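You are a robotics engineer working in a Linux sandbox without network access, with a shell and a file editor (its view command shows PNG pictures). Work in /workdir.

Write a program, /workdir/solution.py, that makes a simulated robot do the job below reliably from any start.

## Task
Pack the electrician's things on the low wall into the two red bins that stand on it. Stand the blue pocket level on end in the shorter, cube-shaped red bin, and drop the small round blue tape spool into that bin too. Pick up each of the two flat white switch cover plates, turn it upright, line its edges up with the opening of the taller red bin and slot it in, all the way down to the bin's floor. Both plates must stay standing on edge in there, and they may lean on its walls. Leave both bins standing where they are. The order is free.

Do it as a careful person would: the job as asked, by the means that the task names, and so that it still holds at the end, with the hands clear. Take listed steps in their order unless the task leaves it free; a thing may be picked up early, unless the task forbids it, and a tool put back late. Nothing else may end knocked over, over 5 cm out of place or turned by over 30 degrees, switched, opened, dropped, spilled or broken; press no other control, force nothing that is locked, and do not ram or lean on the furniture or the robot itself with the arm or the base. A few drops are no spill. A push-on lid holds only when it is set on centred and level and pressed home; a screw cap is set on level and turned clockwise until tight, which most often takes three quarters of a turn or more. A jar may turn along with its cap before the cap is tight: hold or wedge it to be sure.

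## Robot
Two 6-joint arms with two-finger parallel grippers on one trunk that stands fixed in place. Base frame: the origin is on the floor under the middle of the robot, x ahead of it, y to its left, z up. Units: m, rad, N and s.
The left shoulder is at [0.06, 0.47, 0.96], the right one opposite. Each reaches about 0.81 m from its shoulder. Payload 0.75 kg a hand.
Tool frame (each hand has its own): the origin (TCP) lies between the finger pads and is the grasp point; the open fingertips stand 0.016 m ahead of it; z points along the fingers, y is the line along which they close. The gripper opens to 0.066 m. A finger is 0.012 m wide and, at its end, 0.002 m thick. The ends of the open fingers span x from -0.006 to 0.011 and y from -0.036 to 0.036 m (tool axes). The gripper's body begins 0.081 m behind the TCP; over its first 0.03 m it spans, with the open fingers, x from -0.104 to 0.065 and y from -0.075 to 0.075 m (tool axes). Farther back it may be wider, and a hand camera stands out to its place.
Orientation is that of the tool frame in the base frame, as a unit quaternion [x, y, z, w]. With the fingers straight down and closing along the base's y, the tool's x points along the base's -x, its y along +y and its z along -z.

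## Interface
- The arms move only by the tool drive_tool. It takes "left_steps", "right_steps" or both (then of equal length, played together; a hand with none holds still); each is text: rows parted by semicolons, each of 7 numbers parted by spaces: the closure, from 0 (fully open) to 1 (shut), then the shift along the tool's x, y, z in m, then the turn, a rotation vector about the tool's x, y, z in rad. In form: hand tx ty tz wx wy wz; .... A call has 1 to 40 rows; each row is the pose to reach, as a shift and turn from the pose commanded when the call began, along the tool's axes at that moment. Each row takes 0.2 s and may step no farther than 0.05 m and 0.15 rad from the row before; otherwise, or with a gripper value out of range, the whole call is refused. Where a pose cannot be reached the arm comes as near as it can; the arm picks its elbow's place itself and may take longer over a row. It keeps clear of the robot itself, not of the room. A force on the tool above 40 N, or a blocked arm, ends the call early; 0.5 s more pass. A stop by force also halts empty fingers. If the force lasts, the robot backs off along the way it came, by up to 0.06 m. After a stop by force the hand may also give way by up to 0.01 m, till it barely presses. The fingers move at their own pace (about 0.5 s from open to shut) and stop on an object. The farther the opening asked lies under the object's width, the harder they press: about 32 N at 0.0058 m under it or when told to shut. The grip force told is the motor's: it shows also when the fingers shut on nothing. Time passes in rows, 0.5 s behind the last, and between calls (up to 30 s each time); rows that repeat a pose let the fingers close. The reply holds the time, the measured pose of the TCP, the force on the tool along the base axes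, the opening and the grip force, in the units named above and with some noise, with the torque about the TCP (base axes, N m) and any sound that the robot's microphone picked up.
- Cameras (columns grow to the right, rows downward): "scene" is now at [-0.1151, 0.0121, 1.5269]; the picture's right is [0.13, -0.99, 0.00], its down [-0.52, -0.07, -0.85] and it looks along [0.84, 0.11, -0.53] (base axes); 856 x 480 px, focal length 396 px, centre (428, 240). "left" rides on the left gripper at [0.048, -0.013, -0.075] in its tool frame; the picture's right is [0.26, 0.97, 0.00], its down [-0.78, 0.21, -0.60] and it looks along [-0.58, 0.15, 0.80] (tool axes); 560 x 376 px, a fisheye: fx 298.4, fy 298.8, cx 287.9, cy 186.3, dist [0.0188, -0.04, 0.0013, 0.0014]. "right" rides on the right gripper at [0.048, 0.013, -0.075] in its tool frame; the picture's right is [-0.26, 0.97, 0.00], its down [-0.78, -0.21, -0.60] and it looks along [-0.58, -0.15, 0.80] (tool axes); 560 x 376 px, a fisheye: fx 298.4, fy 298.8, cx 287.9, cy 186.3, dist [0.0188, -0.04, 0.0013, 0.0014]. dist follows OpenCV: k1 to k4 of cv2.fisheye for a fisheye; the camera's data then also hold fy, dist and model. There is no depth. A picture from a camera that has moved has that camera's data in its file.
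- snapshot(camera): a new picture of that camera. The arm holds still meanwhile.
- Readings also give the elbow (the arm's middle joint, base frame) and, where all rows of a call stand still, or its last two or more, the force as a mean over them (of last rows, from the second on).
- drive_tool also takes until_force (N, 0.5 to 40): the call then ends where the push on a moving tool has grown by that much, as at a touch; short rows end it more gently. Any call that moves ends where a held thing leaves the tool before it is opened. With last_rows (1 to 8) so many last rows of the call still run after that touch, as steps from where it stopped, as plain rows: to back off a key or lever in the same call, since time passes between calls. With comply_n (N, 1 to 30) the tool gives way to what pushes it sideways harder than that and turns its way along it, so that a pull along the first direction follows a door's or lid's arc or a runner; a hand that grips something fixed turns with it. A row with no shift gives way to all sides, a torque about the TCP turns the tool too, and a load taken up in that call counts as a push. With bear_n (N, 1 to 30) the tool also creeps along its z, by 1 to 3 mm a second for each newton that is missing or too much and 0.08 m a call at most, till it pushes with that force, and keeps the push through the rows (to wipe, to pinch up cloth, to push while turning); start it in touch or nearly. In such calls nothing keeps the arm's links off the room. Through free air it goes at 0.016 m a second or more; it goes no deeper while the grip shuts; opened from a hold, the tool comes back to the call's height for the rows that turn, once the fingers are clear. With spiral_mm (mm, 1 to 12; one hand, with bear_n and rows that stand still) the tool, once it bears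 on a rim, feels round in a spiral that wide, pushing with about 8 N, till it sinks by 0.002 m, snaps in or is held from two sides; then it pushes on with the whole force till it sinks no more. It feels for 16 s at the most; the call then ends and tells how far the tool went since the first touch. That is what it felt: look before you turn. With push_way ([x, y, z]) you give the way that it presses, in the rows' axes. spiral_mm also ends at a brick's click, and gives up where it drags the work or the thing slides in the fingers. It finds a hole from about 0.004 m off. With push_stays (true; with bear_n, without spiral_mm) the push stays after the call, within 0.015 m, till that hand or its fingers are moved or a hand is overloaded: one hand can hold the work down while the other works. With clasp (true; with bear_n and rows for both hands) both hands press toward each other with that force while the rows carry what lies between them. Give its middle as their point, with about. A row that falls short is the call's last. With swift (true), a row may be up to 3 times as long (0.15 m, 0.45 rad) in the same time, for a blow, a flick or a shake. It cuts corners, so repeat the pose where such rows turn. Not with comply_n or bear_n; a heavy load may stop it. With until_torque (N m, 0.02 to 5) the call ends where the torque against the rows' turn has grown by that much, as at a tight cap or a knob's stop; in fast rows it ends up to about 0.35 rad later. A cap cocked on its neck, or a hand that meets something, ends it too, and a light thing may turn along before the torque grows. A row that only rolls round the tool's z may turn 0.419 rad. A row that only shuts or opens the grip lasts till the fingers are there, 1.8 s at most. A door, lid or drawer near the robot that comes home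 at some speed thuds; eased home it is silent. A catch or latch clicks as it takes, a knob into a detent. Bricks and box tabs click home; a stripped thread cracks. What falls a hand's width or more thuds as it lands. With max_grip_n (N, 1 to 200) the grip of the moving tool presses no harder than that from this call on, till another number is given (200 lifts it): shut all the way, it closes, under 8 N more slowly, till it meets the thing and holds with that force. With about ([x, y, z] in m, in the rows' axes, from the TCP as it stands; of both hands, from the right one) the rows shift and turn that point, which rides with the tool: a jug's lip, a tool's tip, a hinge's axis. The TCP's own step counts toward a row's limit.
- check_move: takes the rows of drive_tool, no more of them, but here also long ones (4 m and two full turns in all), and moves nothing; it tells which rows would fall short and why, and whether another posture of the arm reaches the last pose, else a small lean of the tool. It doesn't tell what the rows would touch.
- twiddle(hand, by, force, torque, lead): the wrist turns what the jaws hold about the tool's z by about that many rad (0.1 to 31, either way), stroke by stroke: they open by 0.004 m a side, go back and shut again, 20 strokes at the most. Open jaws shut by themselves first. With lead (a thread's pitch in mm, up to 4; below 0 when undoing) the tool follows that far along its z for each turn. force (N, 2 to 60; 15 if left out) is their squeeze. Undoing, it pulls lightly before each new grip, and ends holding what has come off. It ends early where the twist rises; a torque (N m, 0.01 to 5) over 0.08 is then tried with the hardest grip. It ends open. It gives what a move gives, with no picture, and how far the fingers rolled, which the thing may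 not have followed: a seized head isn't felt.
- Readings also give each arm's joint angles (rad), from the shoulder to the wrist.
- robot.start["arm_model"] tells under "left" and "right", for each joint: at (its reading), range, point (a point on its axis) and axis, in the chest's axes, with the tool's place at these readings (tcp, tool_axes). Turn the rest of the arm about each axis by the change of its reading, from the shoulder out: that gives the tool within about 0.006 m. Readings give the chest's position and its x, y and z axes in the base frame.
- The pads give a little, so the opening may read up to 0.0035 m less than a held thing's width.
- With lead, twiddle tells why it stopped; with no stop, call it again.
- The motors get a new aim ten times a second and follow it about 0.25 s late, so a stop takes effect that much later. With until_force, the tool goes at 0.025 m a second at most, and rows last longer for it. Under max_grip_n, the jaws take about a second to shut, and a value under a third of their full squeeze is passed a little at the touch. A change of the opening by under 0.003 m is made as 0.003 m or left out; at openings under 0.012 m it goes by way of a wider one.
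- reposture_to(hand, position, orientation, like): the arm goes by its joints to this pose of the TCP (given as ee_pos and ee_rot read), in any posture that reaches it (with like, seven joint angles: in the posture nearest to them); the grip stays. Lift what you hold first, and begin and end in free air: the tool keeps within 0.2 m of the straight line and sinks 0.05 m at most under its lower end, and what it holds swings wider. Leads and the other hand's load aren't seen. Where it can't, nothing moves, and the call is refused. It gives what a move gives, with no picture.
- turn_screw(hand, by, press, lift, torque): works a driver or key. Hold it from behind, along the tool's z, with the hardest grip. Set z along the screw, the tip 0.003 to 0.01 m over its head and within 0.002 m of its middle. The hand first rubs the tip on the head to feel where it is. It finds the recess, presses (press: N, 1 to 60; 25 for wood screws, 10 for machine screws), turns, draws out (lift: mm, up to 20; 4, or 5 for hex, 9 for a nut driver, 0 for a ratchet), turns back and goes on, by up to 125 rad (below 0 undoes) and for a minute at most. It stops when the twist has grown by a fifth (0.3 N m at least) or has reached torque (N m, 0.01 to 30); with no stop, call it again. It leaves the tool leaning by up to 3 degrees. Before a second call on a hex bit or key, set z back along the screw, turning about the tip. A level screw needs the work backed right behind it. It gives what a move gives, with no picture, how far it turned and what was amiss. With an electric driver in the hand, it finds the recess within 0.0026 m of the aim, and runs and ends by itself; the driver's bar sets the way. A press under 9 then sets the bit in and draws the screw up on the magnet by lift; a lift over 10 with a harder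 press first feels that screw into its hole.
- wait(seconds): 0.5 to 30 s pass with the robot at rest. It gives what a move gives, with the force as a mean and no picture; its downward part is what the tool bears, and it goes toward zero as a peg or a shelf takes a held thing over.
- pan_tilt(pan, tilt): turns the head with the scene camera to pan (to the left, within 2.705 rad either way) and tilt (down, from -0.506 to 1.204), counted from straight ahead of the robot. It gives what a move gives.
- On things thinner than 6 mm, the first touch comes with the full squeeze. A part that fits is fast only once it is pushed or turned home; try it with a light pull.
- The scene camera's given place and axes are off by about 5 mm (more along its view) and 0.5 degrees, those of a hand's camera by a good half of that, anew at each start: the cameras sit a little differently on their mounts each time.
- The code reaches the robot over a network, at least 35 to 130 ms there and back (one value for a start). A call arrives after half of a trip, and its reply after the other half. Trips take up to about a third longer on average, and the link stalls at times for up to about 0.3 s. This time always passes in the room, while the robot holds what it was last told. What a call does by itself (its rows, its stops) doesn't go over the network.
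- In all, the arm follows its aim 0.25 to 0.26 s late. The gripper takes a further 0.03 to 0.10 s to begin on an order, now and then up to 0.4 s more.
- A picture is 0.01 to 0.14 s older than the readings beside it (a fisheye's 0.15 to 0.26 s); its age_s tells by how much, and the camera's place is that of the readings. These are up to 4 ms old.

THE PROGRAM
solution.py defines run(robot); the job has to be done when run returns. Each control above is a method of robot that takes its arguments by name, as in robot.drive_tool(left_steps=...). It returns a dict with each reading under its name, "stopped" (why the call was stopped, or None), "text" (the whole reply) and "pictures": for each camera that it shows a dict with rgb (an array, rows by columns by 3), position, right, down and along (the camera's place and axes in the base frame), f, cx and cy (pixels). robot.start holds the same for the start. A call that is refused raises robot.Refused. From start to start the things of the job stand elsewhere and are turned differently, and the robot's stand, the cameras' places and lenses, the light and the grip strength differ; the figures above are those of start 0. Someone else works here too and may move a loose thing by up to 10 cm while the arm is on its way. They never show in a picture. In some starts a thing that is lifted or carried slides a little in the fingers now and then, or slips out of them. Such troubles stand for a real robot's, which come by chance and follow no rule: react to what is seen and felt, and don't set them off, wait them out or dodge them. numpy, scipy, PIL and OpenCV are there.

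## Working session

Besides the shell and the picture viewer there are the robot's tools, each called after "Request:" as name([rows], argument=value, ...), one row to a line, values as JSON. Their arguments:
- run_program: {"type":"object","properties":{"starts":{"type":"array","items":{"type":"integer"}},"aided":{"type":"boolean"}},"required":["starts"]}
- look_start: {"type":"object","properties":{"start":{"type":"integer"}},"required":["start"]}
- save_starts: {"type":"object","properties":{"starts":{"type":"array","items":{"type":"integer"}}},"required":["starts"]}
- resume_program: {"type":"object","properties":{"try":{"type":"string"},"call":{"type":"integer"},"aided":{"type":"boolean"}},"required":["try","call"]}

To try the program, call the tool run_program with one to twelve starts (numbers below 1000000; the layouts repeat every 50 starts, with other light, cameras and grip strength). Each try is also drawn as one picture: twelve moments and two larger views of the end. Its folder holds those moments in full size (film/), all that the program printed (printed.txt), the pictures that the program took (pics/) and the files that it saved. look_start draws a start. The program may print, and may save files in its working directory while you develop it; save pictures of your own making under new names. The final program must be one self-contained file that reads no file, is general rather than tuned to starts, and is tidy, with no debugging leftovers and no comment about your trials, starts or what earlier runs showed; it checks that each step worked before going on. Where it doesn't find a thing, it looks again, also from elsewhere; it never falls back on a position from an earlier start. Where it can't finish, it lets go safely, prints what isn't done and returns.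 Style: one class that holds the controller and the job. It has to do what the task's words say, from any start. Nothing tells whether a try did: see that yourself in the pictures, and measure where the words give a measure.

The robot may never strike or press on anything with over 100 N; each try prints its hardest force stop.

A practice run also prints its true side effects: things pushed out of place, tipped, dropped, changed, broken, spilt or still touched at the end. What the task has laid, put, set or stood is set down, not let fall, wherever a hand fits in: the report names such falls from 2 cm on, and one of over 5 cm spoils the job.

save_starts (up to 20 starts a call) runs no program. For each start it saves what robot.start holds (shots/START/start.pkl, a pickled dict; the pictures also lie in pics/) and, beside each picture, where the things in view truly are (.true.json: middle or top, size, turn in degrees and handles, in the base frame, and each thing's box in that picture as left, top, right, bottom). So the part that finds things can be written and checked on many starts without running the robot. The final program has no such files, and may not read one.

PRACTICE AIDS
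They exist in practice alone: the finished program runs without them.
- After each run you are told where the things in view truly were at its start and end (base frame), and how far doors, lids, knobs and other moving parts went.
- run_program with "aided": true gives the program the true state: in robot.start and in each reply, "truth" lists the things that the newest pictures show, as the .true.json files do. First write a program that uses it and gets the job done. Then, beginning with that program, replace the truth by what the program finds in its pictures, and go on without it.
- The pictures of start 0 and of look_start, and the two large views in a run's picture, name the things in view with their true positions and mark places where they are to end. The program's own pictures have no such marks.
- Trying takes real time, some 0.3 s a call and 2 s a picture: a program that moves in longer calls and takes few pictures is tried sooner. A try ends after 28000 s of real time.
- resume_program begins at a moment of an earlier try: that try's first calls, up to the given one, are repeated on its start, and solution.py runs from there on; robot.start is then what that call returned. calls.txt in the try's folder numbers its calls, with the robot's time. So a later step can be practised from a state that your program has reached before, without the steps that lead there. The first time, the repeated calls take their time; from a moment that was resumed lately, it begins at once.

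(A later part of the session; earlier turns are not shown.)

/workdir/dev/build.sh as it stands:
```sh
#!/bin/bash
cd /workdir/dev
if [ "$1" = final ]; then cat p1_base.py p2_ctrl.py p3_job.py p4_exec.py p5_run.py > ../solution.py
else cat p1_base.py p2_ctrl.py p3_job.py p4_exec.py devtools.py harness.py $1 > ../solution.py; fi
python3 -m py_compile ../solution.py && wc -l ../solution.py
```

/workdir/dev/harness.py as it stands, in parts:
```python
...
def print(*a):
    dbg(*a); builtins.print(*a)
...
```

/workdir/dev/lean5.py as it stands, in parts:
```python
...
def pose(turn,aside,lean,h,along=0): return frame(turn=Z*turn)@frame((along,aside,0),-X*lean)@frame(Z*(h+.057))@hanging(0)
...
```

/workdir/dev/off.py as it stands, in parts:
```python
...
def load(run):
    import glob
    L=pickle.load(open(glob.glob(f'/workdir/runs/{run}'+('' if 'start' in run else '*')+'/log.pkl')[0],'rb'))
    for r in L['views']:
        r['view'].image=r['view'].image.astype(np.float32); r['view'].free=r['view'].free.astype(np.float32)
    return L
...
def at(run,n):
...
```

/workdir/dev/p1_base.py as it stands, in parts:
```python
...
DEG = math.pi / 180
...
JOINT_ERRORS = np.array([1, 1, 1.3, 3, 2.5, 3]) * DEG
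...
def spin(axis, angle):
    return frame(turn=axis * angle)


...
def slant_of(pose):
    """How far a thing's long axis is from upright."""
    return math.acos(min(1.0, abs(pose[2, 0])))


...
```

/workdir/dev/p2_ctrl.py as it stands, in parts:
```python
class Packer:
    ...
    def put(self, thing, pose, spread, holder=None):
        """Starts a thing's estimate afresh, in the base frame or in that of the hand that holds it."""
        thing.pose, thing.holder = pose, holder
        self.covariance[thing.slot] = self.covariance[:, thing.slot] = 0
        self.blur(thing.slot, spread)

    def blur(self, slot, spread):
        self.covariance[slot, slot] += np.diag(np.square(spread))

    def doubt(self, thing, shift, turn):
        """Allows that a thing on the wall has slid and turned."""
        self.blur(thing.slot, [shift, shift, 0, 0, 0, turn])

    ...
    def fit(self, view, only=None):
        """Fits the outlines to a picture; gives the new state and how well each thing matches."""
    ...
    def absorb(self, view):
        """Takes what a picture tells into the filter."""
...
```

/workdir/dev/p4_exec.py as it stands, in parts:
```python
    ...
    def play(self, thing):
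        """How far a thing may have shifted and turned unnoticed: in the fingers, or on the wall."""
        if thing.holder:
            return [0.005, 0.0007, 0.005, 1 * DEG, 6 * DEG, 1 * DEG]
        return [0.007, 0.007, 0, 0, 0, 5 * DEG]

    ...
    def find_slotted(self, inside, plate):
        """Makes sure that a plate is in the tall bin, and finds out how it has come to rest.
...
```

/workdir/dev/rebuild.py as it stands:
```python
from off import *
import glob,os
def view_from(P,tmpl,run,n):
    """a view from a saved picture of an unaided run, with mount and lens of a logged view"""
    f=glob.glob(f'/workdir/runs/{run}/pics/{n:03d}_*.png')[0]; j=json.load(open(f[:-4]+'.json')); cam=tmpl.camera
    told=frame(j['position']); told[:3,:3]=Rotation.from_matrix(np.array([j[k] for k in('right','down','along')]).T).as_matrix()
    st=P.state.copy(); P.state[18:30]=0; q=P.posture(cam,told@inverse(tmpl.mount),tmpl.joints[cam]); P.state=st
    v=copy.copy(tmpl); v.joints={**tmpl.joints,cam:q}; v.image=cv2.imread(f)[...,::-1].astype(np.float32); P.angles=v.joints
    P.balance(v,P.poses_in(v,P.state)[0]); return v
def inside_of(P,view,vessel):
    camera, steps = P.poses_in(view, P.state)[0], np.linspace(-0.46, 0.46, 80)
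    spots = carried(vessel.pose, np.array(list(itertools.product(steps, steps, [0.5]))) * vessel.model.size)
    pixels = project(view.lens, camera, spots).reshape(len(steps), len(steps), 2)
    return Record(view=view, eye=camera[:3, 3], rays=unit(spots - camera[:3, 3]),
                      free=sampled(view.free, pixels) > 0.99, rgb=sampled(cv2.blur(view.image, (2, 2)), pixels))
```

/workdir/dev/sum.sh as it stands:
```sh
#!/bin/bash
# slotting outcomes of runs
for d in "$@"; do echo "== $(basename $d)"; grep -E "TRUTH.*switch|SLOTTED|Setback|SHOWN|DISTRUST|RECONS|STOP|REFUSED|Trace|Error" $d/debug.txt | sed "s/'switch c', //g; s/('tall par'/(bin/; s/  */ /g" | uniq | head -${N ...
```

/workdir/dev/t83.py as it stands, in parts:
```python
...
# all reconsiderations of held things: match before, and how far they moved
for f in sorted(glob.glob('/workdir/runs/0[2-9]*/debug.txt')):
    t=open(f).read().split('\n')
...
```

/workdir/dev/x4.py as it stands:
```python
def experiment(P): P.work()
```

```bash
cd /workdir/dev; cp p4_exec.py bak/p4_exec_c15_wip.py; cp bak/p4_exec_c14.py p4_exec.py; ./build.sh x4.py; sed -n 400,659p p2_ctrl.py
```

```text
2201 ../solution.py
        rays = rays_of(lens, pose, grid.reshape(-1, 2))
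        covered = np.zeros(len(rays), bool)
        for hand in HANDS:
            upper, fore, tool = self.links(hand, joints[hand] + self.state[self.JOINTS[hand]])
            parts = [placed(fingers_model(round(self.reading[f"{hand}_finger_gap"] * 1000)), tool)]
            if hand != camera:
                parts += [placed(palm_model(hand), tool), placed(LINK, fore), placed(LINK, upper)]
            covered |= np.isfinite(first_hit(joined(parts), pose[:3, 3], rays, 0.003 if hand == camera else 0.005))
        if lens.dist is not None:
            covered |= rays @ pose[:3, 2] < math.cos(1.0)
        view.free = cv2.resize(1 - covered.reshape(grid.shape[:2]).astype(np.float32), (width, height))
        if self.wall.pose is not None:
            self.balance(view, pose)
        return view

    def balance(self, view, camera):
        """Sets a picture's colours by the wall's top where it is bare: the warmest there that isn't red."""
        eye = camera[:3, 3]
        along = eye[1] * (view.camera != "scene") + np.linspace(-0.35, 0.35, 100)
        spots = carried(self.wall.pose, np.array([[x, y, 0] for x in (0.035, 0.06, 0.085) for y in along]))
        pixels = project(view.lens, camera, spots)[None]
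        rgb, bare = sampled(view.image, pixels)[0] + 1, sampled(view.free, pixels)[0] > 0.99
        for thing in self.things.values():
            if thing.model and thing.pose is not None:
                bare &= np.isinf(first_hit(placed(thing.model.body, self.place(thing)), eye, unit(spots - eye), 0.006))
        rgb = rgb[bare & (rgb[:, 0] < 1.7 * rgb[:, 1]) & (rgb[:, 1] > 25)]
        if len(rgb) > 40 and eye[2] > WALL_TOP + 0.08:
            warmth = rgb[:, 0] / rgb[:, 2]
            self.gains[view.camera] = WOOD / np.median(rgb[warmth > 0.85 * np.percentile(warmth, 85)], axis=0)
        view.image *= np.asarray(self.gains.get(view.camera, 1), np.float32)

    def outline(self, view, camera, thing, pose, others):
        """The points of a thing's outline that the picture should show, with pixels and normals."""
        eye = camera[:3, 3]
        if thing is self.wall:
            edge = inverse(pose) @ [*eye, 1]
            along = edge[1] + np.tan(np.linspace(-1.2, 1.2, 80)) * math.hypot(edge[0], edge[2])
            points = carried(pose, np.outer(along[(np.abs(along) < 0.7) & (edge[0] < -0.012) & (edge[2] > 0)], Y))
            ways, inward = np.tile(Y, (len(points), 1)), X + Z
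        else:
            parts = [silhouette(eye, carried(pose, skin), view.lens.focal[0]) for skin in skins_in(view, thing.model)]
            if len(parts) == 2:
                for k, (points, ways) in enumerate(list(parts)):
                    alone = np.isinf(first_hit(placed(thing.model.hulls[1 - k], pose), eye, unit(points - eye), 0.0004))
                    parts[k] = points[alone], ways[alone]
            points, ways = (np.vstack(part) for part in zip(*parts))
            inward = pose[:3, 3] - points
        pixels = project(view.lens, camera, points)
        normals = unit(project(view.lens, camera, points + ways * 1e-4) - pixels)[:, ::-1] * [1, -1]
        normals *= -np.sign(np.sum(normals * (project(view.lens, camera, points + inward * 1e-3) - pixels), 1))[:, None]
        shown = (points - eye) @ camera[:3, 2] > 0.02
        if thing.model is MODELS["plate"] and not thing.holder:
            shown &= unit(eye - pose[:3, 3])[2] > 0.35
        if shown.any():
            shown &= sampled(view.free, pixels[:, None] + normals[:, None] * [[-3], [3]]).min(1) > 0.99
            for body in others:
                hit = first_hit(body, eye, unit(points - eye), 0.001)
                shown &= hit > np.linalg.norm(points - eye, axis=1) - 0.004
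        return points[shown], pixels[shown], normals[shown]

    def fit(self, view, only=None):
        """Fits the outlines to a picture; gives the new state and how well each thing matches."""
        known = [thing for thing in self.things.values() if thing.pose is not None]
        values, vectors = np.linalg.eigh(self.covariance)
        root = (vectors * np.sqrt(np.maximum(values, 0)))[:, values > 1e-12]
        before = np.array(self.poses_in(view, self.state))
        steps = [np.array(self.poses_in(view, self.state + 1e-3 * way)) @ np.linalg.inv(before) for way in root.T]
        twists = np.array([np.column_stack([s[:, :3, 3], s[:, [2, 0, 1], [1, 2, 0]]]) for s in steps]).T * 1e3
        amounts, dropped = np.zeros(root.shape[1]), set()
        for stage, widest in enumerate((45, 30, 20, 12, 7, 4, 3, 3)):
            camera, *poses = self.poses_in(view, self.state + root @ amounts)
            bodies = [thing.model and placed(thing.model.body, pose) for thing, pose in zip(known, poses)]
            if camera[2, 3] < WALL_TOP + 0.01:
                bodies[0] = placed(WALL, poses[0])
            slopes, misses, weights, noises, reaches, report = [], [], [], [], [], {}
            for k, (thing, pose) in enumerate(zip(known, poses)):
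                if not any(thing is other for other in only) if only else thing.packed and thing is not self.level:
                    continue
                others = [body for j, body in enumerate(bodies) if j != k and body
                          and (j * k == 0 or apart(pose, poses[j])[0] < 0.4)]
                points, pixels, normals = self.outline(view, camera, thing, pose, others)
                report[thing.name] = Record(match=0.0, worst=0.0, shown=0)
                if len(points) < 4:
                    continue
                pull = np.column_stack([np.sum((project(view.lens, camera, points + 1e-5 * axis) - pixels) * normals, 1)
                                        for axis in (X, Y, Z)]) * 1e5
                slope = np.hstack([pull, np.cross(points, pull)]) @ (twists[:, k + 1] - twists[:, 0])
                reach = round(np.clip(2.5 * np.linalg.norm(slope, axis=1).max() + 2, 3, widest))
                colour = thing.model.colour if thing.model else "wall"
                miss, plain, lit = find_edges(view, pixels, normals, colour, reach)
                noise = np.hypot(0.45, 0.0005 * np.linalg.norm(pull, axis=1))
                good = plain > 0.3
                agreement = good * np.exp(-0.5 * (miss / (1.5 * noise)) ** 2)
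                report[thing.name] = verdict(agreement, lit | good, unit(pull) @ pose[:3, :2])
                if stage == 6 and report[thing.name].match < 0.3:
                    dropped.add(thing.name)
                if thing.name not in dropped:
                    slopes.append(slope[good])
                    misses.append(miss[good] + slope[good] @ amounts)
                    weights.append(plain[good] * min(0.35, 16 / len(points)))
                    noises.append(noise[good])
                    reaches.append(np.full(good.sum(), reach))
            information = np.eye(len(amounts))
            if not slopes:
                amounts = 0 * amounts
                break
            slope, miss, weight, noise, reach = map(np.concatenate, (slopes, misses, weights, noises, reaches))
            for narrowing in (2, 4, 6, 8):
                scale = np.maximum(reach / narrowing, noise)
                trust = weight / scale ** 2 / (1 + ((miss - slope @ amounts) / (2 * scale)) ** 2) ** 2
                information = np.eye(len(amounts)) + slope.T @ (slope * trust[:, None])
                amounts = np.linalg.solve(information, slope.T @ (trust * miss))
        return Record(state=self.state + root @ amounts, covariance=root @ np.linalg.solve(information, root.T),
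                      report=report, surprise=amounts @ amounts)

    def absorb(self, view):
        """Takes what a picture tells into the filter."""
        for hand, arm in self.arms.items():
            moved = min(1.0, np.abs(view.joints[hand] - arm.calibrated_at).max())
            self.blur(self.JOINTS[hand], np.array([0.05, 0.08, 0.1, 0.2, 0.2, 0.2]) * DEG * math.sqrt(moved))
            arm.calibrated_at = view.joints[hand]
        result = self.fit(view)
        self.state, self.covariance = result.state, result.covariance
        for thing in (thing for thing in self.things.values() if thing.pose is not None):
            thing.pose = self.corrected(thing, self.state)
            self.state[thing.slot] = 0
            if thing.packed and thing is not self.level and self.tall.pose is not None:
                thing.pose = self.tall.pose @ thing.inside
            elif thing is not self.wall and not thing.holder:
                self.doubt(thing, 0.0003, 0.2 * DEG)
        return view

    def sight_fingers(self, hand):
        """Finds how a hand's camera sits on its mount, from where it shows the open fingers."""
        view, slot = self.take(hand), self.MOUNT[hand]
        view.free[:] = 1
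        points, ways = [], []
        for side, k in itertools.product((-1, 1), (0, 2, 3)):
            a, b = (FINGER_OUTLINE[k:k + 2] + Y * self.reading[f"{hand}_finger_gap"] / 2) * [1, side, 1]
            points += list(np.linspace(a, b, 12)[1:-1])
            ways += [side * unit(a - b)] * 10
        points, ways = np.array(points), np.array(ways)

        def pixels_at(error, shift=0.0):
            return project(view.lens, view.mount @ frame(error[:3], error[3:]), points + shift * ways)

        error, prior = np.zeros(6), np.linalg.inv(self.covariance[slot, slot])
        for reach in (25, 20, 12, 8, 5, 3):
            pixels = pixels_at(error)
            normals = unit(pixels_at(error, 1e-4) - pixels)[:, ::-1] * [1, -1]
            miss, plain, _ = find_edges(view, pixels, normals, "dark", reach)
            shifts = np.array([pixels_at(error + 1e-6 * way) - pixels for way in np.eye(6)])
            slope = np.sum(shifts * normals, -1).T * 1e6
            miss += slope @ error
            for scale in (reach, reach / 3, reach / 5):
                trust = 0.5 * (plain > 0.2) / (1 + ((miss - slope @ error) / scale) ** 2) ** 2
                information = prior + slope.T @ (slope * trust[:, None])
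                error = np.linalg.solve(information, slope.T @ (trust * miss))
        if np.mean((plain > 0.2) & (np.abs(miss - slope @ error) < 1)) > 0.7:
            self.state[slot], self.covariance[slot, slot] = error, np.linalg.inv(information)

    def look(self, camera):
        return self.absorb(self.take(camera))

    def try_pose(self, view, thing, pose, spread):
        """Starts a thing afresh at a pose; tells how well the picture bears that out, and the pose fitted."""
        self.put(thing, pose, spread, thing.holder)
        result = self.fit(view, [thing])
        seen = result.report[thing.name]
        seen.score = seen.match * seen.shown / (seen.shown + 10) - 0.002 * result.surprise
        seen.pose = self.corrected(thing, result.state)
        return seen

    def choose(self, view, thing, poses, spread):
        """Starts a thing afresh at whichever of some poses the picture bears out best."""
        best = max((self.try_pose(view, thing, pose, spread) for pose in poses), key=lambda seen: seen.score)
        self.put(thing, best.pose, spread, thing.holder)
        return best

    # ------------------------------------------------------------ finding things

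    def find_wall(self, view):
        """The wall's near edge, where its white face meets its darker top."""
        camera = self.poses_in(view, self.state)[0]
        xs, ys = np.arange(0.35, 0.8, 0.002), np.linspace(-0.4, 0.4, 81)
        spots = np.array([[x, y, WALL_TOP] for x in xs for y in ys])
        bright = np.median(sampled(view.image, project(view.lens, camera, spots).reshape(len(xs), -1, 2)).sum(-1), 1)
        edge = xs[np.argmin(gaussian_filter1d(bright, 1.5, order=1))]
        self.put(self.wall, frame((edge, 0, WALL_TOP)), [0.008, 0, 0, 0, 0, 0])
        self.balance(view, camera)

    def sightings(self, view, model):
        """Poses on the wall at which a model covers a blot of its colour, best first."""
        camera = self.poses_in(view, self.state)[0]
        likely = likeness(model.colour, view.image)
        if model.colour == "pale":
            likely *= ramp(view.image.sum(-1), 270, 360)
        middle, height = self.wall.pose[0, 3] + WALL_WIDTH / 2, WALL_TOP + model.size[2] / 2
        yaws = [0] if model is MODELS["spool"] else np.arange(0, 90 if model is MODELS["cube bin"] else 180, 10) * DEG
        found = []
        for y, yaw in itertools.product(np.arange(-0.75, 0.76, 0.05), yaws):
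            pose = frame((middle, y, height), Z * yaw)
            sight = carried(inverse(camera), pose[:3, 3])
            if unit(sight)[2] < 0.65:
                continue
            outline = project(view.lens, camera, carried(pose, np.vstack(skins_in(view, model))))
            scores, shifts = blot_match(likely, outline, 22 if view.camera == "scene" else 50)
            if scores.max() < 0.4:
                continue
            rays = rays_of(view.lens, camera, project(view.lens, camera, pose[None, :3, 3]) + shifts)
            spots = camera[:3, 3] + rays * (height - camera[2, 3]) / rays[:, 2:]
            scores[(np.abs(spots[:, 0] - middle) > WALL_WIDTH / 2) | (np.abs(spots[:, 1] - y) > 0.028)] = 0
            k = np.argmax(scores)
            score = scores[k]
            if model.colour == "pale":
                slot = carried(frame(spots[k], Z * yaw), np.outer([-0.007, 0, 0.007], X))
                score += 0.15 * (1 - sampled(likely, project(view.lens, camera, slot)[None]).mean()) - 0.1
            if score > 0.4:
                found.append((score, frame(spots[k], Z * yaw)))
        return sorted(found, key=lambda pair: -pair[0])

    def offers(self, view, thing, spread):
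        """A thing's likeliest places in a picture, each with a score."""
        spots, found = [], []
        for score, pose in self.sightings(view, thing.model):
            if len(spots) < 5 and all(apart(pose, other)[0] > 0.025 for _, other in spots):
                spots.append((score, pose))
        spots += [(0.4, other.was_at) for other in self.loose()
                  if other.model is thing.model and other.was_at is not None]
        for (score, pose), turn in itertools.product(spots, (0, 90 * DEG) if thing is self.tall else (0,)):
            seen = self.try_pose(view, thing, pose @ spin(Z, turn), spread)
            if seen.score > (0.35 if score > 0.4 else 0.5):
                found.append((seen.score + score, seen.pose))
        thing.pose = None
        return found

    def taken(self, thing, pose):
        """Whether a place belongs to another thing that looks like this one."""
        body = placed(thing.model.body, pose)
        return any(apart(pose, other.pose)[0] < {"red": 0.08, "pale": 0.06, "blue": 0.03}[thing.model.colour]
                   or thing.model.colour == "blue" and clearance(body, placed(other.model.body, other.pose)) < -0.004
                   for other in self.things.values()
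                   if other.model and other.model.colour == thing.model.colour and other.pose is not None
                   and not other.holder)

    def find(self, view, wanted):
        """Finds things anew in a picture; gives those that aren't there."""
        spread = [0.007, 0.005, 0, 0, 0, 5 * DEG]
        for thing in wanted:
            thing.pose = thing.holder = None
        for colour in ("red", "blue", "pale"):
            group = [thing for thing in wanted if thing.model.colour == colour]
            kinds = {id(thing.model): thing for thing in group}
            offers = {kind: self.offers(view, thing, spread) for kind, thing in kinds.items()}
            ranked = [(*offer, thing) for thing in group for offer in offers[id(thing.model)]]
            for _, pose, thing in sorted(ranked, key=lambda offer: -offer[0]):
                if thing.pose is None and not self.taken(thing, pose):
                    self.put(thing, pose, spread)
        self.absorb(view)
        return [thing for thing in wanted if thing.pose is None]
```

Request:
run_program(starts=[589], aided=true)

```text
start 589: the program ran to its end; ended at 455 s after 363 calls; force stops 0; side effects: none; picture: runs/071_start589/film.png
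truly, at the start (base frame, m): pocket level middle [0.569, 0.185, 0.883], turned 41.0 degrees; thread tape spool middle [0.549, 0.017, 0.878], turned -96.0 degrees; switch cover plate middle [0.55, -0.33, 0.875], turned -90.0 degrees; switch cover plate middle [0.56, -0.447, 0.875], turned -90.0 degrees; tall parts bin middle [0.582, -0.142, 0.939], turned 98.0 degrees; shed door key middle [0.531, 0.619, 0.873], turned to -0.0 degrees (shut -22.0, open 22.0); side door key middle [0.57, 0.639, 0.873], turned to 0.0 degrees (shut -22.0, open 22.0); key bunch middle [0.57, 0.557, 0.879], turned -90.0 degrees; front door key middle [0.609, 0.619, 0.873], turned to 0.0 degrees (shut -22.0, open 22.0)
truly, at the end (base frame, m): pocket level middle [0.597, 0.396, 0.961], turned 138.0 degrees; parts bin top [0.57, 0.42, 0.876], turned -90.0 degrees; thread tape spool middle [0.558, 0.425, 0.882], turned -108.0 degrees; switch cover plate middle [0.579, -0.142, 0.933], turned -116.0 degrees; tall parts bin top [0.582, -0.141, 0.876], turned 98.0 degrees; switch cover plate middle [0.567, -0.143, 0.933], turned -180.0 degrees; bottle cap middle [0.575, -0.691, 1.162], turned -90.0 degrees; steel water bottle middle [0.575, -0.691, 0.997], turned -90.0 degrees; shed door key middle [0.531, 0.619, 0.873], turned to -0.0 degrees (shut -22.0, open 22.0); sealed wire nut pack middle [0.564, -0.576, 0.906], turned -100.0 degrees; key bunch middle [0.57, 0.557, 0.879], turned -90.0 degrees; parts bin middle [0.57, 0.42, 0.919], turned -90.0 degrees; side door key middle [0.57, 0.639, 0.873], turned to 0.0 degrees (shut -22.0, open 22.0)
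truly, parts that move: shed door key turns from -22 (shut) to 22 (open) degrees: -0 at the start, -0 to -0 on the way, -0 at the end; side door key turns from -22 (shut) to 22 (open) degrees: 0 at the start, 0 to 0 on the way, 0 at the end; front door key turns from -22 (shut) to 22 (open) degrees: 0 at the start, 0 to 0 on the way, 0 at the end
Setback: the second plate isn't where it was
Setback: the second plate didn't slide as planned
calls 363 pictures 79 real 451 s sim 455.0
```

```bash
cd /workdir/dev; N=20 ./sum.sh ../runs/071_start589; ls ../runs/067_start589/pics | grep png | tr '\n' ' '; cat last.py
```

```text
== 071_start589
 REFUSED 47 reposture_to it found no way there; nothing moved
 REFUSED 48 reposture_to it found no way there; nothing moved
 REFUSED 52 reposture_to it found no way there; nothing moved
 REFUSED 53 reposture_to it found no way there; nothing moved
 RECONSIDER v27 second plate 0.07/0.00/116 False moved 0 mm 0°
Setback: the second plate isn't where it was
 RECONSIDER v31 second plate 0.78/0.39/126 True moved 2 mm 0°
 RECONSIDER v37 second plate 0.52/0.11/100 True moved 5 mm 0°
Setback: the second plate didn't slide as planned
 DISTRUST right
 RECONSIDER v56 tall bin 0.46/0.25/135 True moved 4 mm 0°
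 TRUTH v56 [((0.58, -0.144, 0.933), -4.0), (bin, (0.582, -0.143, 0.939), 98.0)]
 SLOTTED second plate planned [-4. 3.] est [ 0. 3. -6.] lean 0 true [-1. 2. -6.]
 RECONSIDER v67 first plate 0.79/0.38/114 True moved 2 mm 0°
 TRUTH v79 [((0.579, -0.142, 0.933), -116.0), ((0.567, -0.143, 0.933), -180.0), (bin, (0.582, -0.141, 0.939), 98.0)]
 SLOTTED first plate planned [-4. 16.] est [ 0. 16. -6.] lean 0 true [-1. 3. -6.] [-0. 15. -6.]
000_left.png 000_right.png 000_scene.png 003_left.png 008_right.png 011_scene.png 016_left.png 019_left.png 024_left.png 028_left.png 031_left.png 036_left.png 048_left.png 051_scene.png 055_left.png 059_left.png 075_left.png 081_left.png 084_left.png 088_left.png 094_left.png 105_left.png 110_left.png 122_left.png 130_right.png 133_right.png 137_right.png 140_right.png 143_right.png 148_right.png 152_right.png 156_right.png 159_right.png 164_right.png 169_right.png 172_right.png 176_right.png 180_right.png 185_right.png 188_right.png 191_right.png 196_right.png 199_right.png 202_right.png 206_right.png 210_right.png 219_right.png 221_scene.png 224_scene.png 227_scene.png 231_scene.png 238_right.png 246_right.png 248_scene.png 251_right.png 253_scene.png 256_right.png 258_scene.png 262_right.png 266_right.png 278_right.png 283_right.png 290_scene.png 294_right.png 297_right.png 300_right.png 305_right.png 308_right.png 311_right.png 314_right.png 319_right.png 322_right.png 325_right.png 328_right.png 332_right.png 340_right.png 342_scene.png 345_scene.png 348_scene.png 352_scene.png 361_right.png 368_right.png 371_scene.png 375_right.png 379_right.png 392_right.png 398_scene.png 401_scene.png 404_scene.png 407_scene.png 411_left.png 415_left.png 418_left.png 424_right.png 427_right.png 434_right.png 440_scene.png 443_scene.png 446_scene.png 449_scene.png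 453_left.png 457_left.png 460_left.png 466_right.png 469_right.png 477_right.png 480_right.png 487_scene.png 490_scene.png 493_scene.png 496_scene.png 500_left.png 504_left.png 507_left.png 513_right.png 516_right.png 524_right.png 527_right.png 534_scene.png 537_scene.png 540_scene.png 543_scene.png 547_left.png 551_left.png 554_left.png 560_right.png 563_right.png 570_right.png 574_right.png 581_scene.png 584_scene.png 587_scene.png 590_scene.png 594_left.png 598_left.png 601_left.png 607_right.png 610_right.png 617_right.png 621_right.png 628_scene.png 631_scene.png 634_scene.png 637_scene.png 641_left.png 645_left.png 648_left.png 654_right.png 657_right.png 664_right.png 667_right.png 675_scene.png 678_scene.png 681_scene.png 684_scene.png 688_left.png 692_left.png 695_left.png 701_right.png 704_right.png 711_right.png 714_right.png 722_scene.png 725_scene.png 728_scene.png 731_scene.png 735_left.png 739_left.png 742_left.png 748_right.png 751_right.png 758_right.png 761_right.png 768_scene.png 771_scene.png 774_scene.png 777_scene.png 781_left.png 785_left.png 788_left.png 794_right.png 797_right.png import sys,glob,cv2,numpy as np,os
tiles=[]
for r in sys.argv[1:]:
    r,_,ns=r.partition(':')
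    fs=sorted(glob.glob(f'/workdir/runs/{r}/pics/*_right.png'))
    sel=[f for f in fs if os.path.basename(f)[:3] in ns.split(',')] if ns else fs[-1:]
    for f in sel:
        im=cv2.imread(f); c=im[88:288,180:380]; c=cv2.resize(c,None,fx=2,fy=2,interpolation=cv2.INTER_CUBIC)
        c=(255*(c/255.)**0.6).astype(np.uint8)
        cv2.putText(c,r[-7:]+' '+os.path.basename(f)[:3],(4,16),0,0.55,(0,255,0),1); tiles.append(c)
while len(tiles)%3: tiles.append(tiles[0]*0)
cv2.imwrite('/tmp/a.png',np.vstack([np.hstack(tiles[i:i+3]) for i in range(0,len(tiles),3)]))
```

```bash
cd /workdir/dev; python3 - <<'E'
import cv2,numpy as np
r='/workdir/runs/067_start589/pics/'
ims=[cv2.imread(r+f) for f in ('278_right.png','392_right.png','424_right.png','427_right.png','434_right.png','469_right.png')]
ims=[(255*(i/255.)**.7).astype(np.uint8) for i in ims]
cv2.imwrite('/tmp/a.png',np.vstack([np.hstack(ims[:3]),np.hstack(ims[3:])]))
E
python3 last.py 067_start589:278,392; cp /tmp/a.png /tmp/b.png; python3 - <<'E'
import cv2,numpy as np
r='/workdir/runs/067_start589/pics/'
ims=[cv2.imread(r+f) for f in ('278_right.png','392_right.png','424_right.png','427_right.png','434_right.png','469_right.png')]
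ims=[(255*(i/255.)**.7).astype(np.uint8) for i in ims]
cv2.imwrite('/tmp/a.png',np.vstack([np.hstack(ims[:3]),np.hstack(ims[3:])]))
E
```

```text
(no output)
```

View /tmp/a.png

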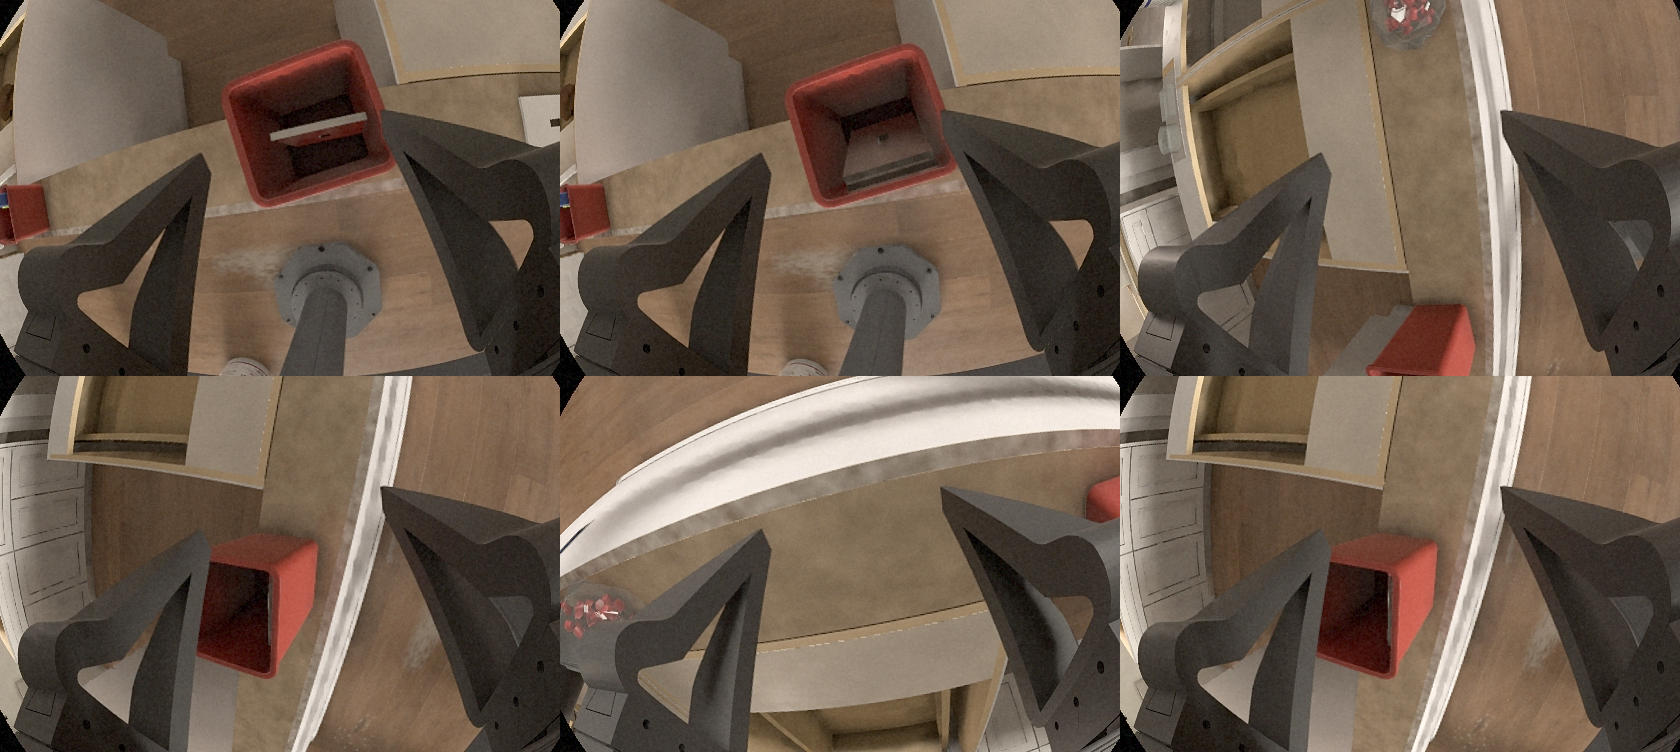

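View /tmp/b.png

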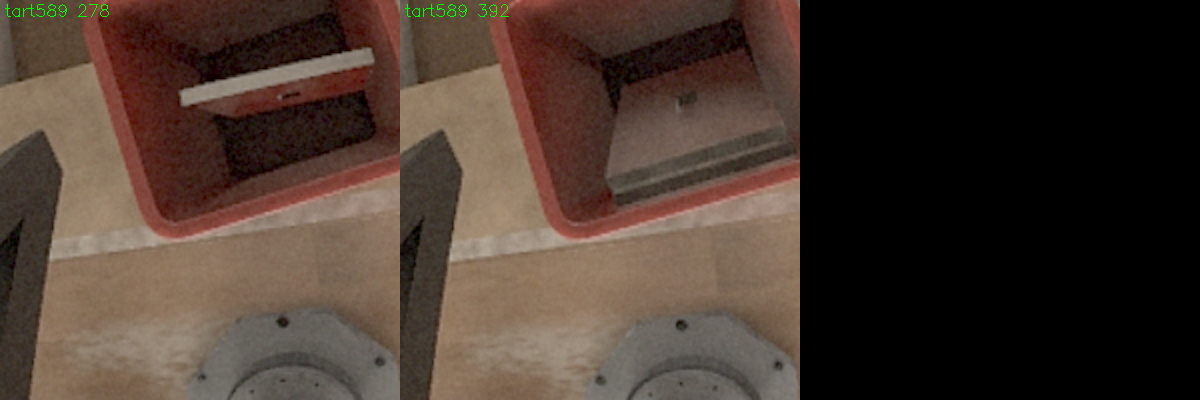

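```bash
cd /workdir/dev; cat > t101.py <<'E'
from rebuild import *
def full_inside(P,v):
    s=inside_of(P,v,P.tall); red,green,blue=cv2.split(cv2.blur(s.rgb,(3,3)))
    s.not_red=(s.free&((green>.55*(red+5))|(blue>red))).ravel(); return s
L=load('071_start589')
def setup(n):
    P,t=at(L,79)
    P.blur(P.JOINTS['right'],JOINT_ERRORS*.3); P.doubt(P.tall,.003,2*DEG)
    for k in P.plates: k.pose=None
    v=view_from(P,t,'067_start589',n); P.absorb(v); P.absorb(v)
    return P,v
def traced(f):
    def tr(fr,ev,arg):
        if fr.f_code.co_name=='find_slotted':
            def r(fr,ev,arg):
                if ev=='return' and 'score' in fr.f_locals: b=fr.f_locals['best']; print('   score %.3f'%fr.f_locals['score'],b[:3,3]*1e3,round(slant_of(b)/DEG))
                return r
            return r
    sys.settrace(tr)
    try: f()
    except Setback as e: print('   ',e)
    sys.settrace(None)
if __name__=='__main__':
  for a1 in (.003,-.003,):
    P,v=setup(278); a,b=P.plates; a.packed=b.packed=False; b.stand=(b.stand[0],a1)
    print({k:(round(q.match,2),q.shown) for k,q in P.fit(v).report.items()},a.stand,b.stand)
    traced(lambda:P.find_slotted(full_inside(P,v),b)); I=b.inside
    for a2 in (.016,-.016,.012,-.012,.02):
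        P,v=setup(392); a,b=P.plates; b.inside=I; b.packed=True; a.stand=(a.stand[0],a2); print(' aside',a2)
        traced(lambda:P.find_slotted(full_inside(P,v),a))
E
python3 t101.py
```

```text
{'wall': (0.0, 0), 'tall bin': (np.float64(0.97), 135), 'cube bin': (np.float64(0.91), 26), 'level': (np.float64(0.32), 11)} (-0.06981317007977318, np.float64(0.015999999999999962)) (-0.06981317007977318, 0.003)
   score 0.608 [ 0.37  2.98 -6.5 ] 0
 aside 0.016
   score 0.166 [  0.03   1.61 -17.27] 36
 aside -0.016
   score 0.201 [  0.17   9.48 -12.51] 27
 aside 0.012
   score 0.166 [  0.03   1.61 -17.27] 36
 aside -0.012
   score 0.196 [  0.2   11.48 -11.56] 24
 aside 0.02
   score 0.166 [  0.03   1.61 -17.27] 36
{'wall': (0.0, 0), 'tall bin': (np.float64(0.97), 135), 'cube bin': (np.float64(0.91), 26), 'level': (np.float64(0.32), 11)} (-0.06981317007977318, np.float64(0.015999999999999962)) (-0.06981317007977318, -0.003)
   score 0.621 [ 0.24  1.99 -6.5 ] 0
 aside 0.016
   score 0.172 [  0.03   1.61 -17.27] 36
 aside -0.016
   score 0.205 [  0.17   9.48 -12.51] 27
 aside 0.012
   score 0.172 [  0.03   1.61 -17.27] 36
 aside -0.012
   score 0.198 [  0.18  10.23 -12.14] 26
 aside 0.02
   score 0.172 [  0.03   1.61 -17.27] 36
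```

```bash
cd /workdir/dev; grep -n "def plan_slotting" -A75 p3_job.py; grep -n "def slotted" -A12 p3_job.py; sed -n 355,396p ../runs/067_start589/calls.txt | cut -c1-220
```

```text
225:    def plan_slotting(self, hand, plate, holds):
226-        """How to lower a plate into the tall bin, for the best of some holds (each with its cost).
227-
228-        The plate is let go upright and near the middle, where its foot won't skid whichever
229-        wall it may come to lean on. On the way in it keeps well clear of the other plate,
230-        and it leans toward the robot as far as the reach needs.
231-        """
232-        tall, length = self.tall, plate.model.size[0]
233-        depth = tall.model.size[2] - BIN_FLOOR
234-        back = tall.pose[:3, :3].T @ np.cross(self.toward(hand, tall.pose), Z)
235-        obstacles, walls = self.obstacles(plate), placed(tall.model.body, tall.pose)
236-        first = next((other for other in self.plates if other.packed), None)
237-        taken = first and placed(solid(first.model.skins[0] * [1, 1.3, 1]), first.pose)
238-        landing = 0.03 if first and slant_of(first.pose) > 30 * DEG else 0.005
239-
240-        def on_the_way(turn, aside, drop, tip, height):
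241-            share = min(1.0, (height - drop) / (depth - drop))
242-            if first:
243-                beside = carried(spin(Z, -turn) @ first.inside, X * length / 2)[1]
244-                aside += share * (math.copysign(0.019, aside - beside) - aside)
245-            tip *= DEG * share ** 1.7
246-            pose = self.slotted(turn, aside, height + 0.035 * math.sin(tip))
247-            pivot = carried(pose, X * (length - np.clip(depth - height, 0, length)) / 2)
248-            return frame(pivot, back * tip) @ frame(-pivot) @ pose
249-
250-        def plate_room(pose):
251-            """The room to the walls, which may guide the plate deep in the bin, and to the other plate."""
252-            body = placed(plate.model.body, tall.pose @ pose)
253-            return (clearance(body, walls, 0.02) + 0.0035 * ramp(pose[2, 3], 0.06, 0.01),
254-                    clearance(body, taken, 0.02) if first else 0.02)
255-
256-        def way_in(hold, stand, drop, tip, needed):
257-            heights = depth + 0.014, *np.linspace(depth - 0.012, drop, 5)
258-            path = [on_the_way(*stand, drop, tip, height) for height in heights]
259-            plan = self.passage(hand, [tall.pose @ pose @ hold for pose in path], PLATE_GAP, obstacles, needed,
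260-                                path=path, hold=hold, stand=stand)
261-            if plan:
262-                plan.clearance = min(plan.clearance, *footings[stand], *(min(plate_room(pose)) for pose in path[:-1]))
263-                plan.cost += tip * 0.00003
264-            return plan
265-
266-        def rate(choice, needed):
267-            stand, k, drop = choice
268-            last = tall.pose @ self.slotted(*stand, drop) @ holds[k][1]
269-            if min(footings[stand]) <= needed or not self.passage(hand, [last], PLATE_GAP, obstacles, needed):
270-                return None
271-            return best_of([(tip * 0.00003, tip) for tip in (0, 8, 16, 24, 32)],
272-                           partial(way_in, holds[k][1], stand, drop), 0.005, needed)
273-
274-        turns = {(quarters * 90 + skew) * DEG: 0.003 * (quarters % 2) + 0.00003 * skew ** 2
275-                 for quarters, skew in itertools.product(range(4), (0, -4, 4, -7, 7))
276-                 if spin(Z, quarters * math.pi / 2)[:3, 0] @ np.cross(Z, back) > -0.5}
277-        asides = costs(np.arange(-0.028, 0.029, 0.002), 0.3) if first else {-0.003: 0, 0.003: 0}
278-        footings = {stand: plate_room(self.slotted(*stand, landing)) for stand in itertools.product(turns, asides)}
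279-        stands = {stand: cost + max(0, 0.0065 - footings[stand][1]) for cost, stand in choices(turns, asides)
280-                  if min(footings[stand]) > 0.0015}
281-        drops = {drop: 0.1 * drop + 4 * drop ** 2
282-                 for drop in (0.001, 0.006, 0.011, 0.016, 0.021, 0.026, 0.032, 0.038, 0.044) if drop > landing - 0.01}
283-        return best_of(choices(stands, dict(enumerate(cost for cost, _ in holds)), drops), rate, 0.005, 0.0015)
284-
285-    def beside_bin(self, hand, slotting, headings):
286-        """A posture like a slotting's first, but low over the wall beside the bin, at the best of some headings."""
287-        start, obstacles = slotting.poses[0], self.obstacles()
288-        middle, model = inverse(slotting.hold)[:3, 3], hand_model(hand, round(PLATE_GAP * 1000))
289-
290-        def rate(choice, _):
291-            away, height, heading = choice
292-            spot = (self.wall.pose[0, 3] + WALL_WIDTH / 2, self.tall.pose[1, 3] - away, WALL_TOP + height)
293-            turn = (heading - 90) * DEG - heading_of(start[:3, 1])
294-            pose = frame(spot, Z * turn) @ frame(turn=turn_of(start)) @ frame(-middle)
295-            q = self.posture(hand, pose, slotting.q)
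296-            return q is not None and Record(q=q, clearance=room(model, [pose], obstacles, limit=0.04),
297-                                            cost=0.002 * np.abs(q - slotting.q)[3:].sum() + self.strain(hand, q))
298-
299-        best = best_of(choices(costs((0.15, 0.18, 0.21), 0.1, 0.21), costs((0.105, 0.14, 0.2), 0.1, 0.105), headings),
300-                       rate, 0.04, 0.01)
220:    def slotted(self, turn, aside, height=0.0, lean=0.0):
221-        """A plate on edge in the tall bin, in the bin's frame: turned, set aside, raised and leaning."""
222-        foot = frame(Z * (BIN_FLOOR - self.tall.model.size[2] / 2), Z * turn) @ frame(Y * aside, -X * lean)
223-        return foot @ frame(Z * (height + MODELS["plate"].size[0] / 2)) @ hanging(0)
224-
225-    def plan_slotting(self, hand, plate, holds):
226-        """How to lower a plate into the tall bin, for the best of some holds (each with its cost).
227-
228-        The plate is let go upright and near the middle, where its foot won't skid whichever
229-        wall it may come to lean on. On the way in it keeps well clear of the other plate,
230-        and it leans toward the robot as far as the reach needs.
231-        """
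232-        tall, length = self.tall, plate.model.size[0]
355 426.1 s wait
356 427.7 s reposture_to
357 429.2 s reposture_to
358 430.3 s pan_tilt
359 431.4 s wait
360 431.4 s snapshot
361 433.2 s pan_tilt
362 434.3 s wait
363 434.3 s snapshot
364 436.3 s pan_tilt
365 437.4 s wait
366 437.4 s snapshot
367 439.2 s pan_tilt
368 440.2 s wait
369 440.3 s snapshot
370 441.9 s pan_tilt
371 443.5 s reposture_to
372 444.6 s wait
373 444.6 s snapshot
374 446.7 s reposture_to
375 448.5 s reposture_to
376 449.5 s wait
377 449.6 s snapshot
378 451.5 s reposture_to
379 452.5 s wait
380 452.6 s snapshot
381 453.7 s reposture_to
382 455.5 s reposture_to
383 457.3 s reposture_to
384 458.9 s reposture_to
385 459.9 s wait
386 460.0 s snapshot
387 461.5 s reposture_to
388 462.6 s wait
389 462.6 s snapshot
390 463.9 s reposture_to
391 465.2 s reposture_to
392 466.5 s reposture_to
393 470.4 s reposture_to
394 471.4 s wait
395 471.5 s snapshot
396 473.3 s wait
```

```bash
cd /workdir/dev; cat > t102.py <<'E'
from t101 import *
for rot in (0,90):
  for t1 in (-4,0,4):
    def su(n):
        P,v=setup(n)
        if rot: P.put(P.tall,P.tall.pose@spin(Z,rot*DEG),P.play(P.tall)); P.absorb(v); P.absorb(v)
        return P,v
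    P,v=su(278); a,b=P.plates; a.packed=b.packed=False; b.stand=((t1-rot)*DEG,.003)
    print('rot',rot,'t1',t1,end=''); traced(lambda:P.find_slotted(full_inside(P,v),b)); I=b.inside
    P,v=su(392); s=full_inside(P,v)
    for t2,a2 in itertools.product((-7,-4,0,4,7),(.016,-.012)):
        a,b=P.plates; b.inside=I; b.packed=True; a.stand=((t2-rot)*DEG,a2); print('  ',t2,a2,end='')
        traced(lambda:P.find_slotted(s,a))
E
python3 t102.py 2>&1 | awk '{printf "%s | ", $0} /rot/{print ""}' | sed 's/  */ /g' | cut -c1-900
```

```text
rot 0 t1 -4 score 0.608 [ 0.37 2.98 -6.5 ] 0 | 
 -7 0.016 score 0.115 [ 0.24 1.99 -23.97] 46 | -7 -0.012 score 0.115 [ 0.24 1.99 -23.97] 46 | -4 0.016 score 0.166 [ 0.03 1.61 -17.27] 36 | -4 -0.012 score 0.196 [ 0.2 11.48 -11.56] 24 | 0 0.016 score 0.160 [ -0.08 1.61 -15.06] 32 | 0 -0.012 score 0.234 [ -0.45 8.56 -11.38] 24 | 4 0.016 score 0.208 [ -0.08 4.5 -14.67] 31 | 4 -0.012 score 0.231 [ -0.19 10.95 -11.32] 24 | 7 0.016 score 0.200 [ -0.31 4.49 -13.1 ] 28 | 7 -0.012 score 0.224 [ -0.58 8.29 -11.26] 24 | rot 0 t1 0 score 0.560 [-0.1 -2. -6.5] 0 | 
 -7 0.016 score 0.143 [ 0.24 1.99 -23.97] 46 | -7 -0.012 score 0.143 [ 0.24 1.99 -23.97] 46 | -4 0.016 score 0.173 [ 0.03 1.61 -17.27] 36 | -4 -0.012 score 0.196 [ 0.13 7.73 -13.43] 29 | 0 0.016 score 0.167 [ 0. 1.61 -15.06] 32 | 0 -0.012 score 0.237 [ -0.45 8.56 -11.38] 24 | 4 0.016 score 0.214 [ -0.08 4.5 -14.67] 31 | 4 -0.012 score 0.239 [ -0.19 10.95 -11.32] 24 | 7 0.016 score 0.196 [ -0.31 4.49 -13.1 ] 28 | 7 -0.012 score 0.238 [ -0.67 9.54 -10.74] 22 | rot 0 t1 4 score 0.434 [ 0.03 -2. -6.5 ] 0 | 
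 -7 0.016 score 0.143 [ 0.24 1.99 -23.97] 46 | -7 -0.012 score 0.143 [ 0.24 1.99 -23.97] 46 | -4 0.016 score 0.169 [ 0.03 1.61 -17.27] 36 | -4 -0.012 score 0.193 [ 0.2 11.48 -11.56] 24 | 0 0.016 score 0.165 [ 0. 16.32 -8.6 ] 16 | 0 -0.012 score 0.230 [ -0.45 8.56 -11.38] 24 | 4 0.016 score 0.211 [ -0.08 4.5 -14.67] 31 | 4 -0.012 score 0.236 [ -0.19 10.95 -11.32] 24 | 7 0.016 score 0.194 [ -0.31 4.49 -13.1 ] 28 | 7 -0.012 score 0.231 [ -0.67 9.54 -10.74] 22 | rot 90 t1 -4 score 0.604 [ 2.99 -0.21 -6.5 ] 0 | 
 -7 0.016 score 0.111 [26.28 -1.84 -7.45] 10 | -7 -0.012 score 0.140 [-24.13 4.25 -6.5 ] 0 | -4 0.016 score 0.150 [26.36 -0.46 -7.97] 13 | -4 -0.012 score 0.206 [-33.11 0.58 -6.83] 6 | 0 0.016 score 0.189 [ 2. 0.1 -23.32] 45 | 0 -0.012 score 0.189 [ 2. 0.1 -23.32] 45 | 4 0.016 score 0.208 [ 2. 0.03 -26.52] 50 | 4 -0.012 score 0.208 [ 2. 0.03 -26.52] 50 | 7 0.016 score 0.192 [ 1.61 0.11 -22.93] 45 | 7 -0.012 score 0.192 [ 1.61 0.11 -22.93] 45 | rot 90 t1 0 score 0.583 [ 3. -0.16 -6.5 ] 0 | 
 -7 0.016 score 0.111 [26.28 -1.84 -7.45] 10 | -7 -0.012 score 0.140 [-24.13 4.25 -6.5 ] 0 | -4 0.016 score 0.150 [26.36 -0.46 -7.97] 13 | -4 -0.012 score 0.206 [-33.11 0.58 -6.83] 6 | 0 0.016 score 0.190 [ 2. 0.1 -23.32] 45 | 0 -0.012 score 0.190 [ 2. 0.1 -23.32] 45 | 4 0.016 score 0.208 [ 2. 0.03 -26.52] 50 | 4 -0.012 score 0.208 [ 2. 0.03 -26.52] 50 | 7 0.016 score 0.191 [ 1.61 0.11 -22.93] 45 | 7 -0.012 score 0.191 [ 1.61 0.11 -22.93] 45 | rot 90 t1 4 score 0.505 [ 3. 0.05 -6.5 ] 0 | 
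 -7 0.016 score 0.111 [26.28 -1.84 -7.45] 10 | -7 -0.012 score 0.141 [-21.67 3.82 -6.5 ] 0 | -4 0.016 score 0.150 [26.36 -0.46 -7.97] 13 | -4 -0.012 score 0.206 [-33.11 0.58 -6.83] 6 | 0 0.016 score 0.184 [ 2. 0.1 -23.32] 45 | 0 -0.012 score 0.184 [ 2. 0.1 -23.32] 45 | 4 0.016 score 0.202 [ 2. 0.03 -26.52] 50 | 4 -0.012 score 0.202 [ 2. 0.03 -26.52] 50 | 7 0.016 score 0.185 [ 1.61 0.11 -22.93] 45 | 7 -0.012 score 0.185 [ 1.61 0.11 -22.93] 45 | 
```

```bash
cd /workdir/dev; cat ed.py; grep -l "SLOTTED" ../runs/*/debug.txt | sed 's#../runs/##; s#/debug.txt##' | tr '\n' ' '; du -sh ../runs; df -h /workdir | tail -1
```

```text
def sub(f,old,new,count=1):
    s=open(f).read(); assert old in s,(f,old); open(f,'w').write(s.replace(old,new,count))
def cut(f,a,b,new):
    s=open(f).read(); i=s.index(a); j=s.index(b,i) if b else len(s); open(f,'w').write(s[:i]+new+s[j:])
020_start1 020_start3 021_start10 021_start11 021_start12 021_start13 021_start2 021_start5 021_start6 021_start7 021_start8 021_start9 022_start10 022_start11 022_start12 022_start14 022_start24 022_start26 022_start5 022_start6 023_start15 023_start16 023_start17 023_start18 023_start19 023_start20 023_start21 023_start22 023_start23 023_start25 023_start27 023_start28 025_start17 025_start18 025_start20 025_start22 025_start25 025_start28 025_start29 025_start78 026_start29 026_start50 026_start53 026_start54 026_start68 026_start70 026_start77 026_start78 027_start101 027_start102 027_start105 027_start106 027_start107 027_start109 027_start110 027_start111 027_start112 027_start127 028_start109 028_start113 028_start114 028_start115 028_start116 028_start119 028_start121 028_start22 028_start23 028_start27 033_start109 033_start115 033_start116 033_start120 033_start125 033_start126 033_start128 033_start27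 034_start123 034_start124 034_start129 034_start165 034_start27 034_start70 035_start150 035_start151 035_start152 035_start153 035_start154 035_start155 035_start156 035_start157 035_start158 035_start159 035_start160 035_start161 036_start151 036_start162 036_start163 036_start164 036_start166 036_start167 036_start168 036_start169 036_start170 036_start171 036_start172 036_start173 037_start163 037_start167 037_start172 037_start174 037_start175 037_start176 037_start177 037_start178 037_start179 037_start213 037_start220 037_start222 039_start30 039_start37 043_start80 043_start81 043_start82 043_start83 043_start84 043_start85 043_start86 043_start87 043_start88 043_start89 044_start120 044_start134 044_start163 044_start174 044_start184 044_start251 044_start252 044_start253 044_start254 044_start84 046_start48 046_start98 047_start105 047_start115 047_start128 047_start148 047_start29 047_start48 047_start86 047_start90 059_start507 063_start128 063_start163 063_start184 063_start507 063_start510 063_start54 066_start539 071_start589 35G	../runs
/dev/vda        252G   38G   44G  47% /
```

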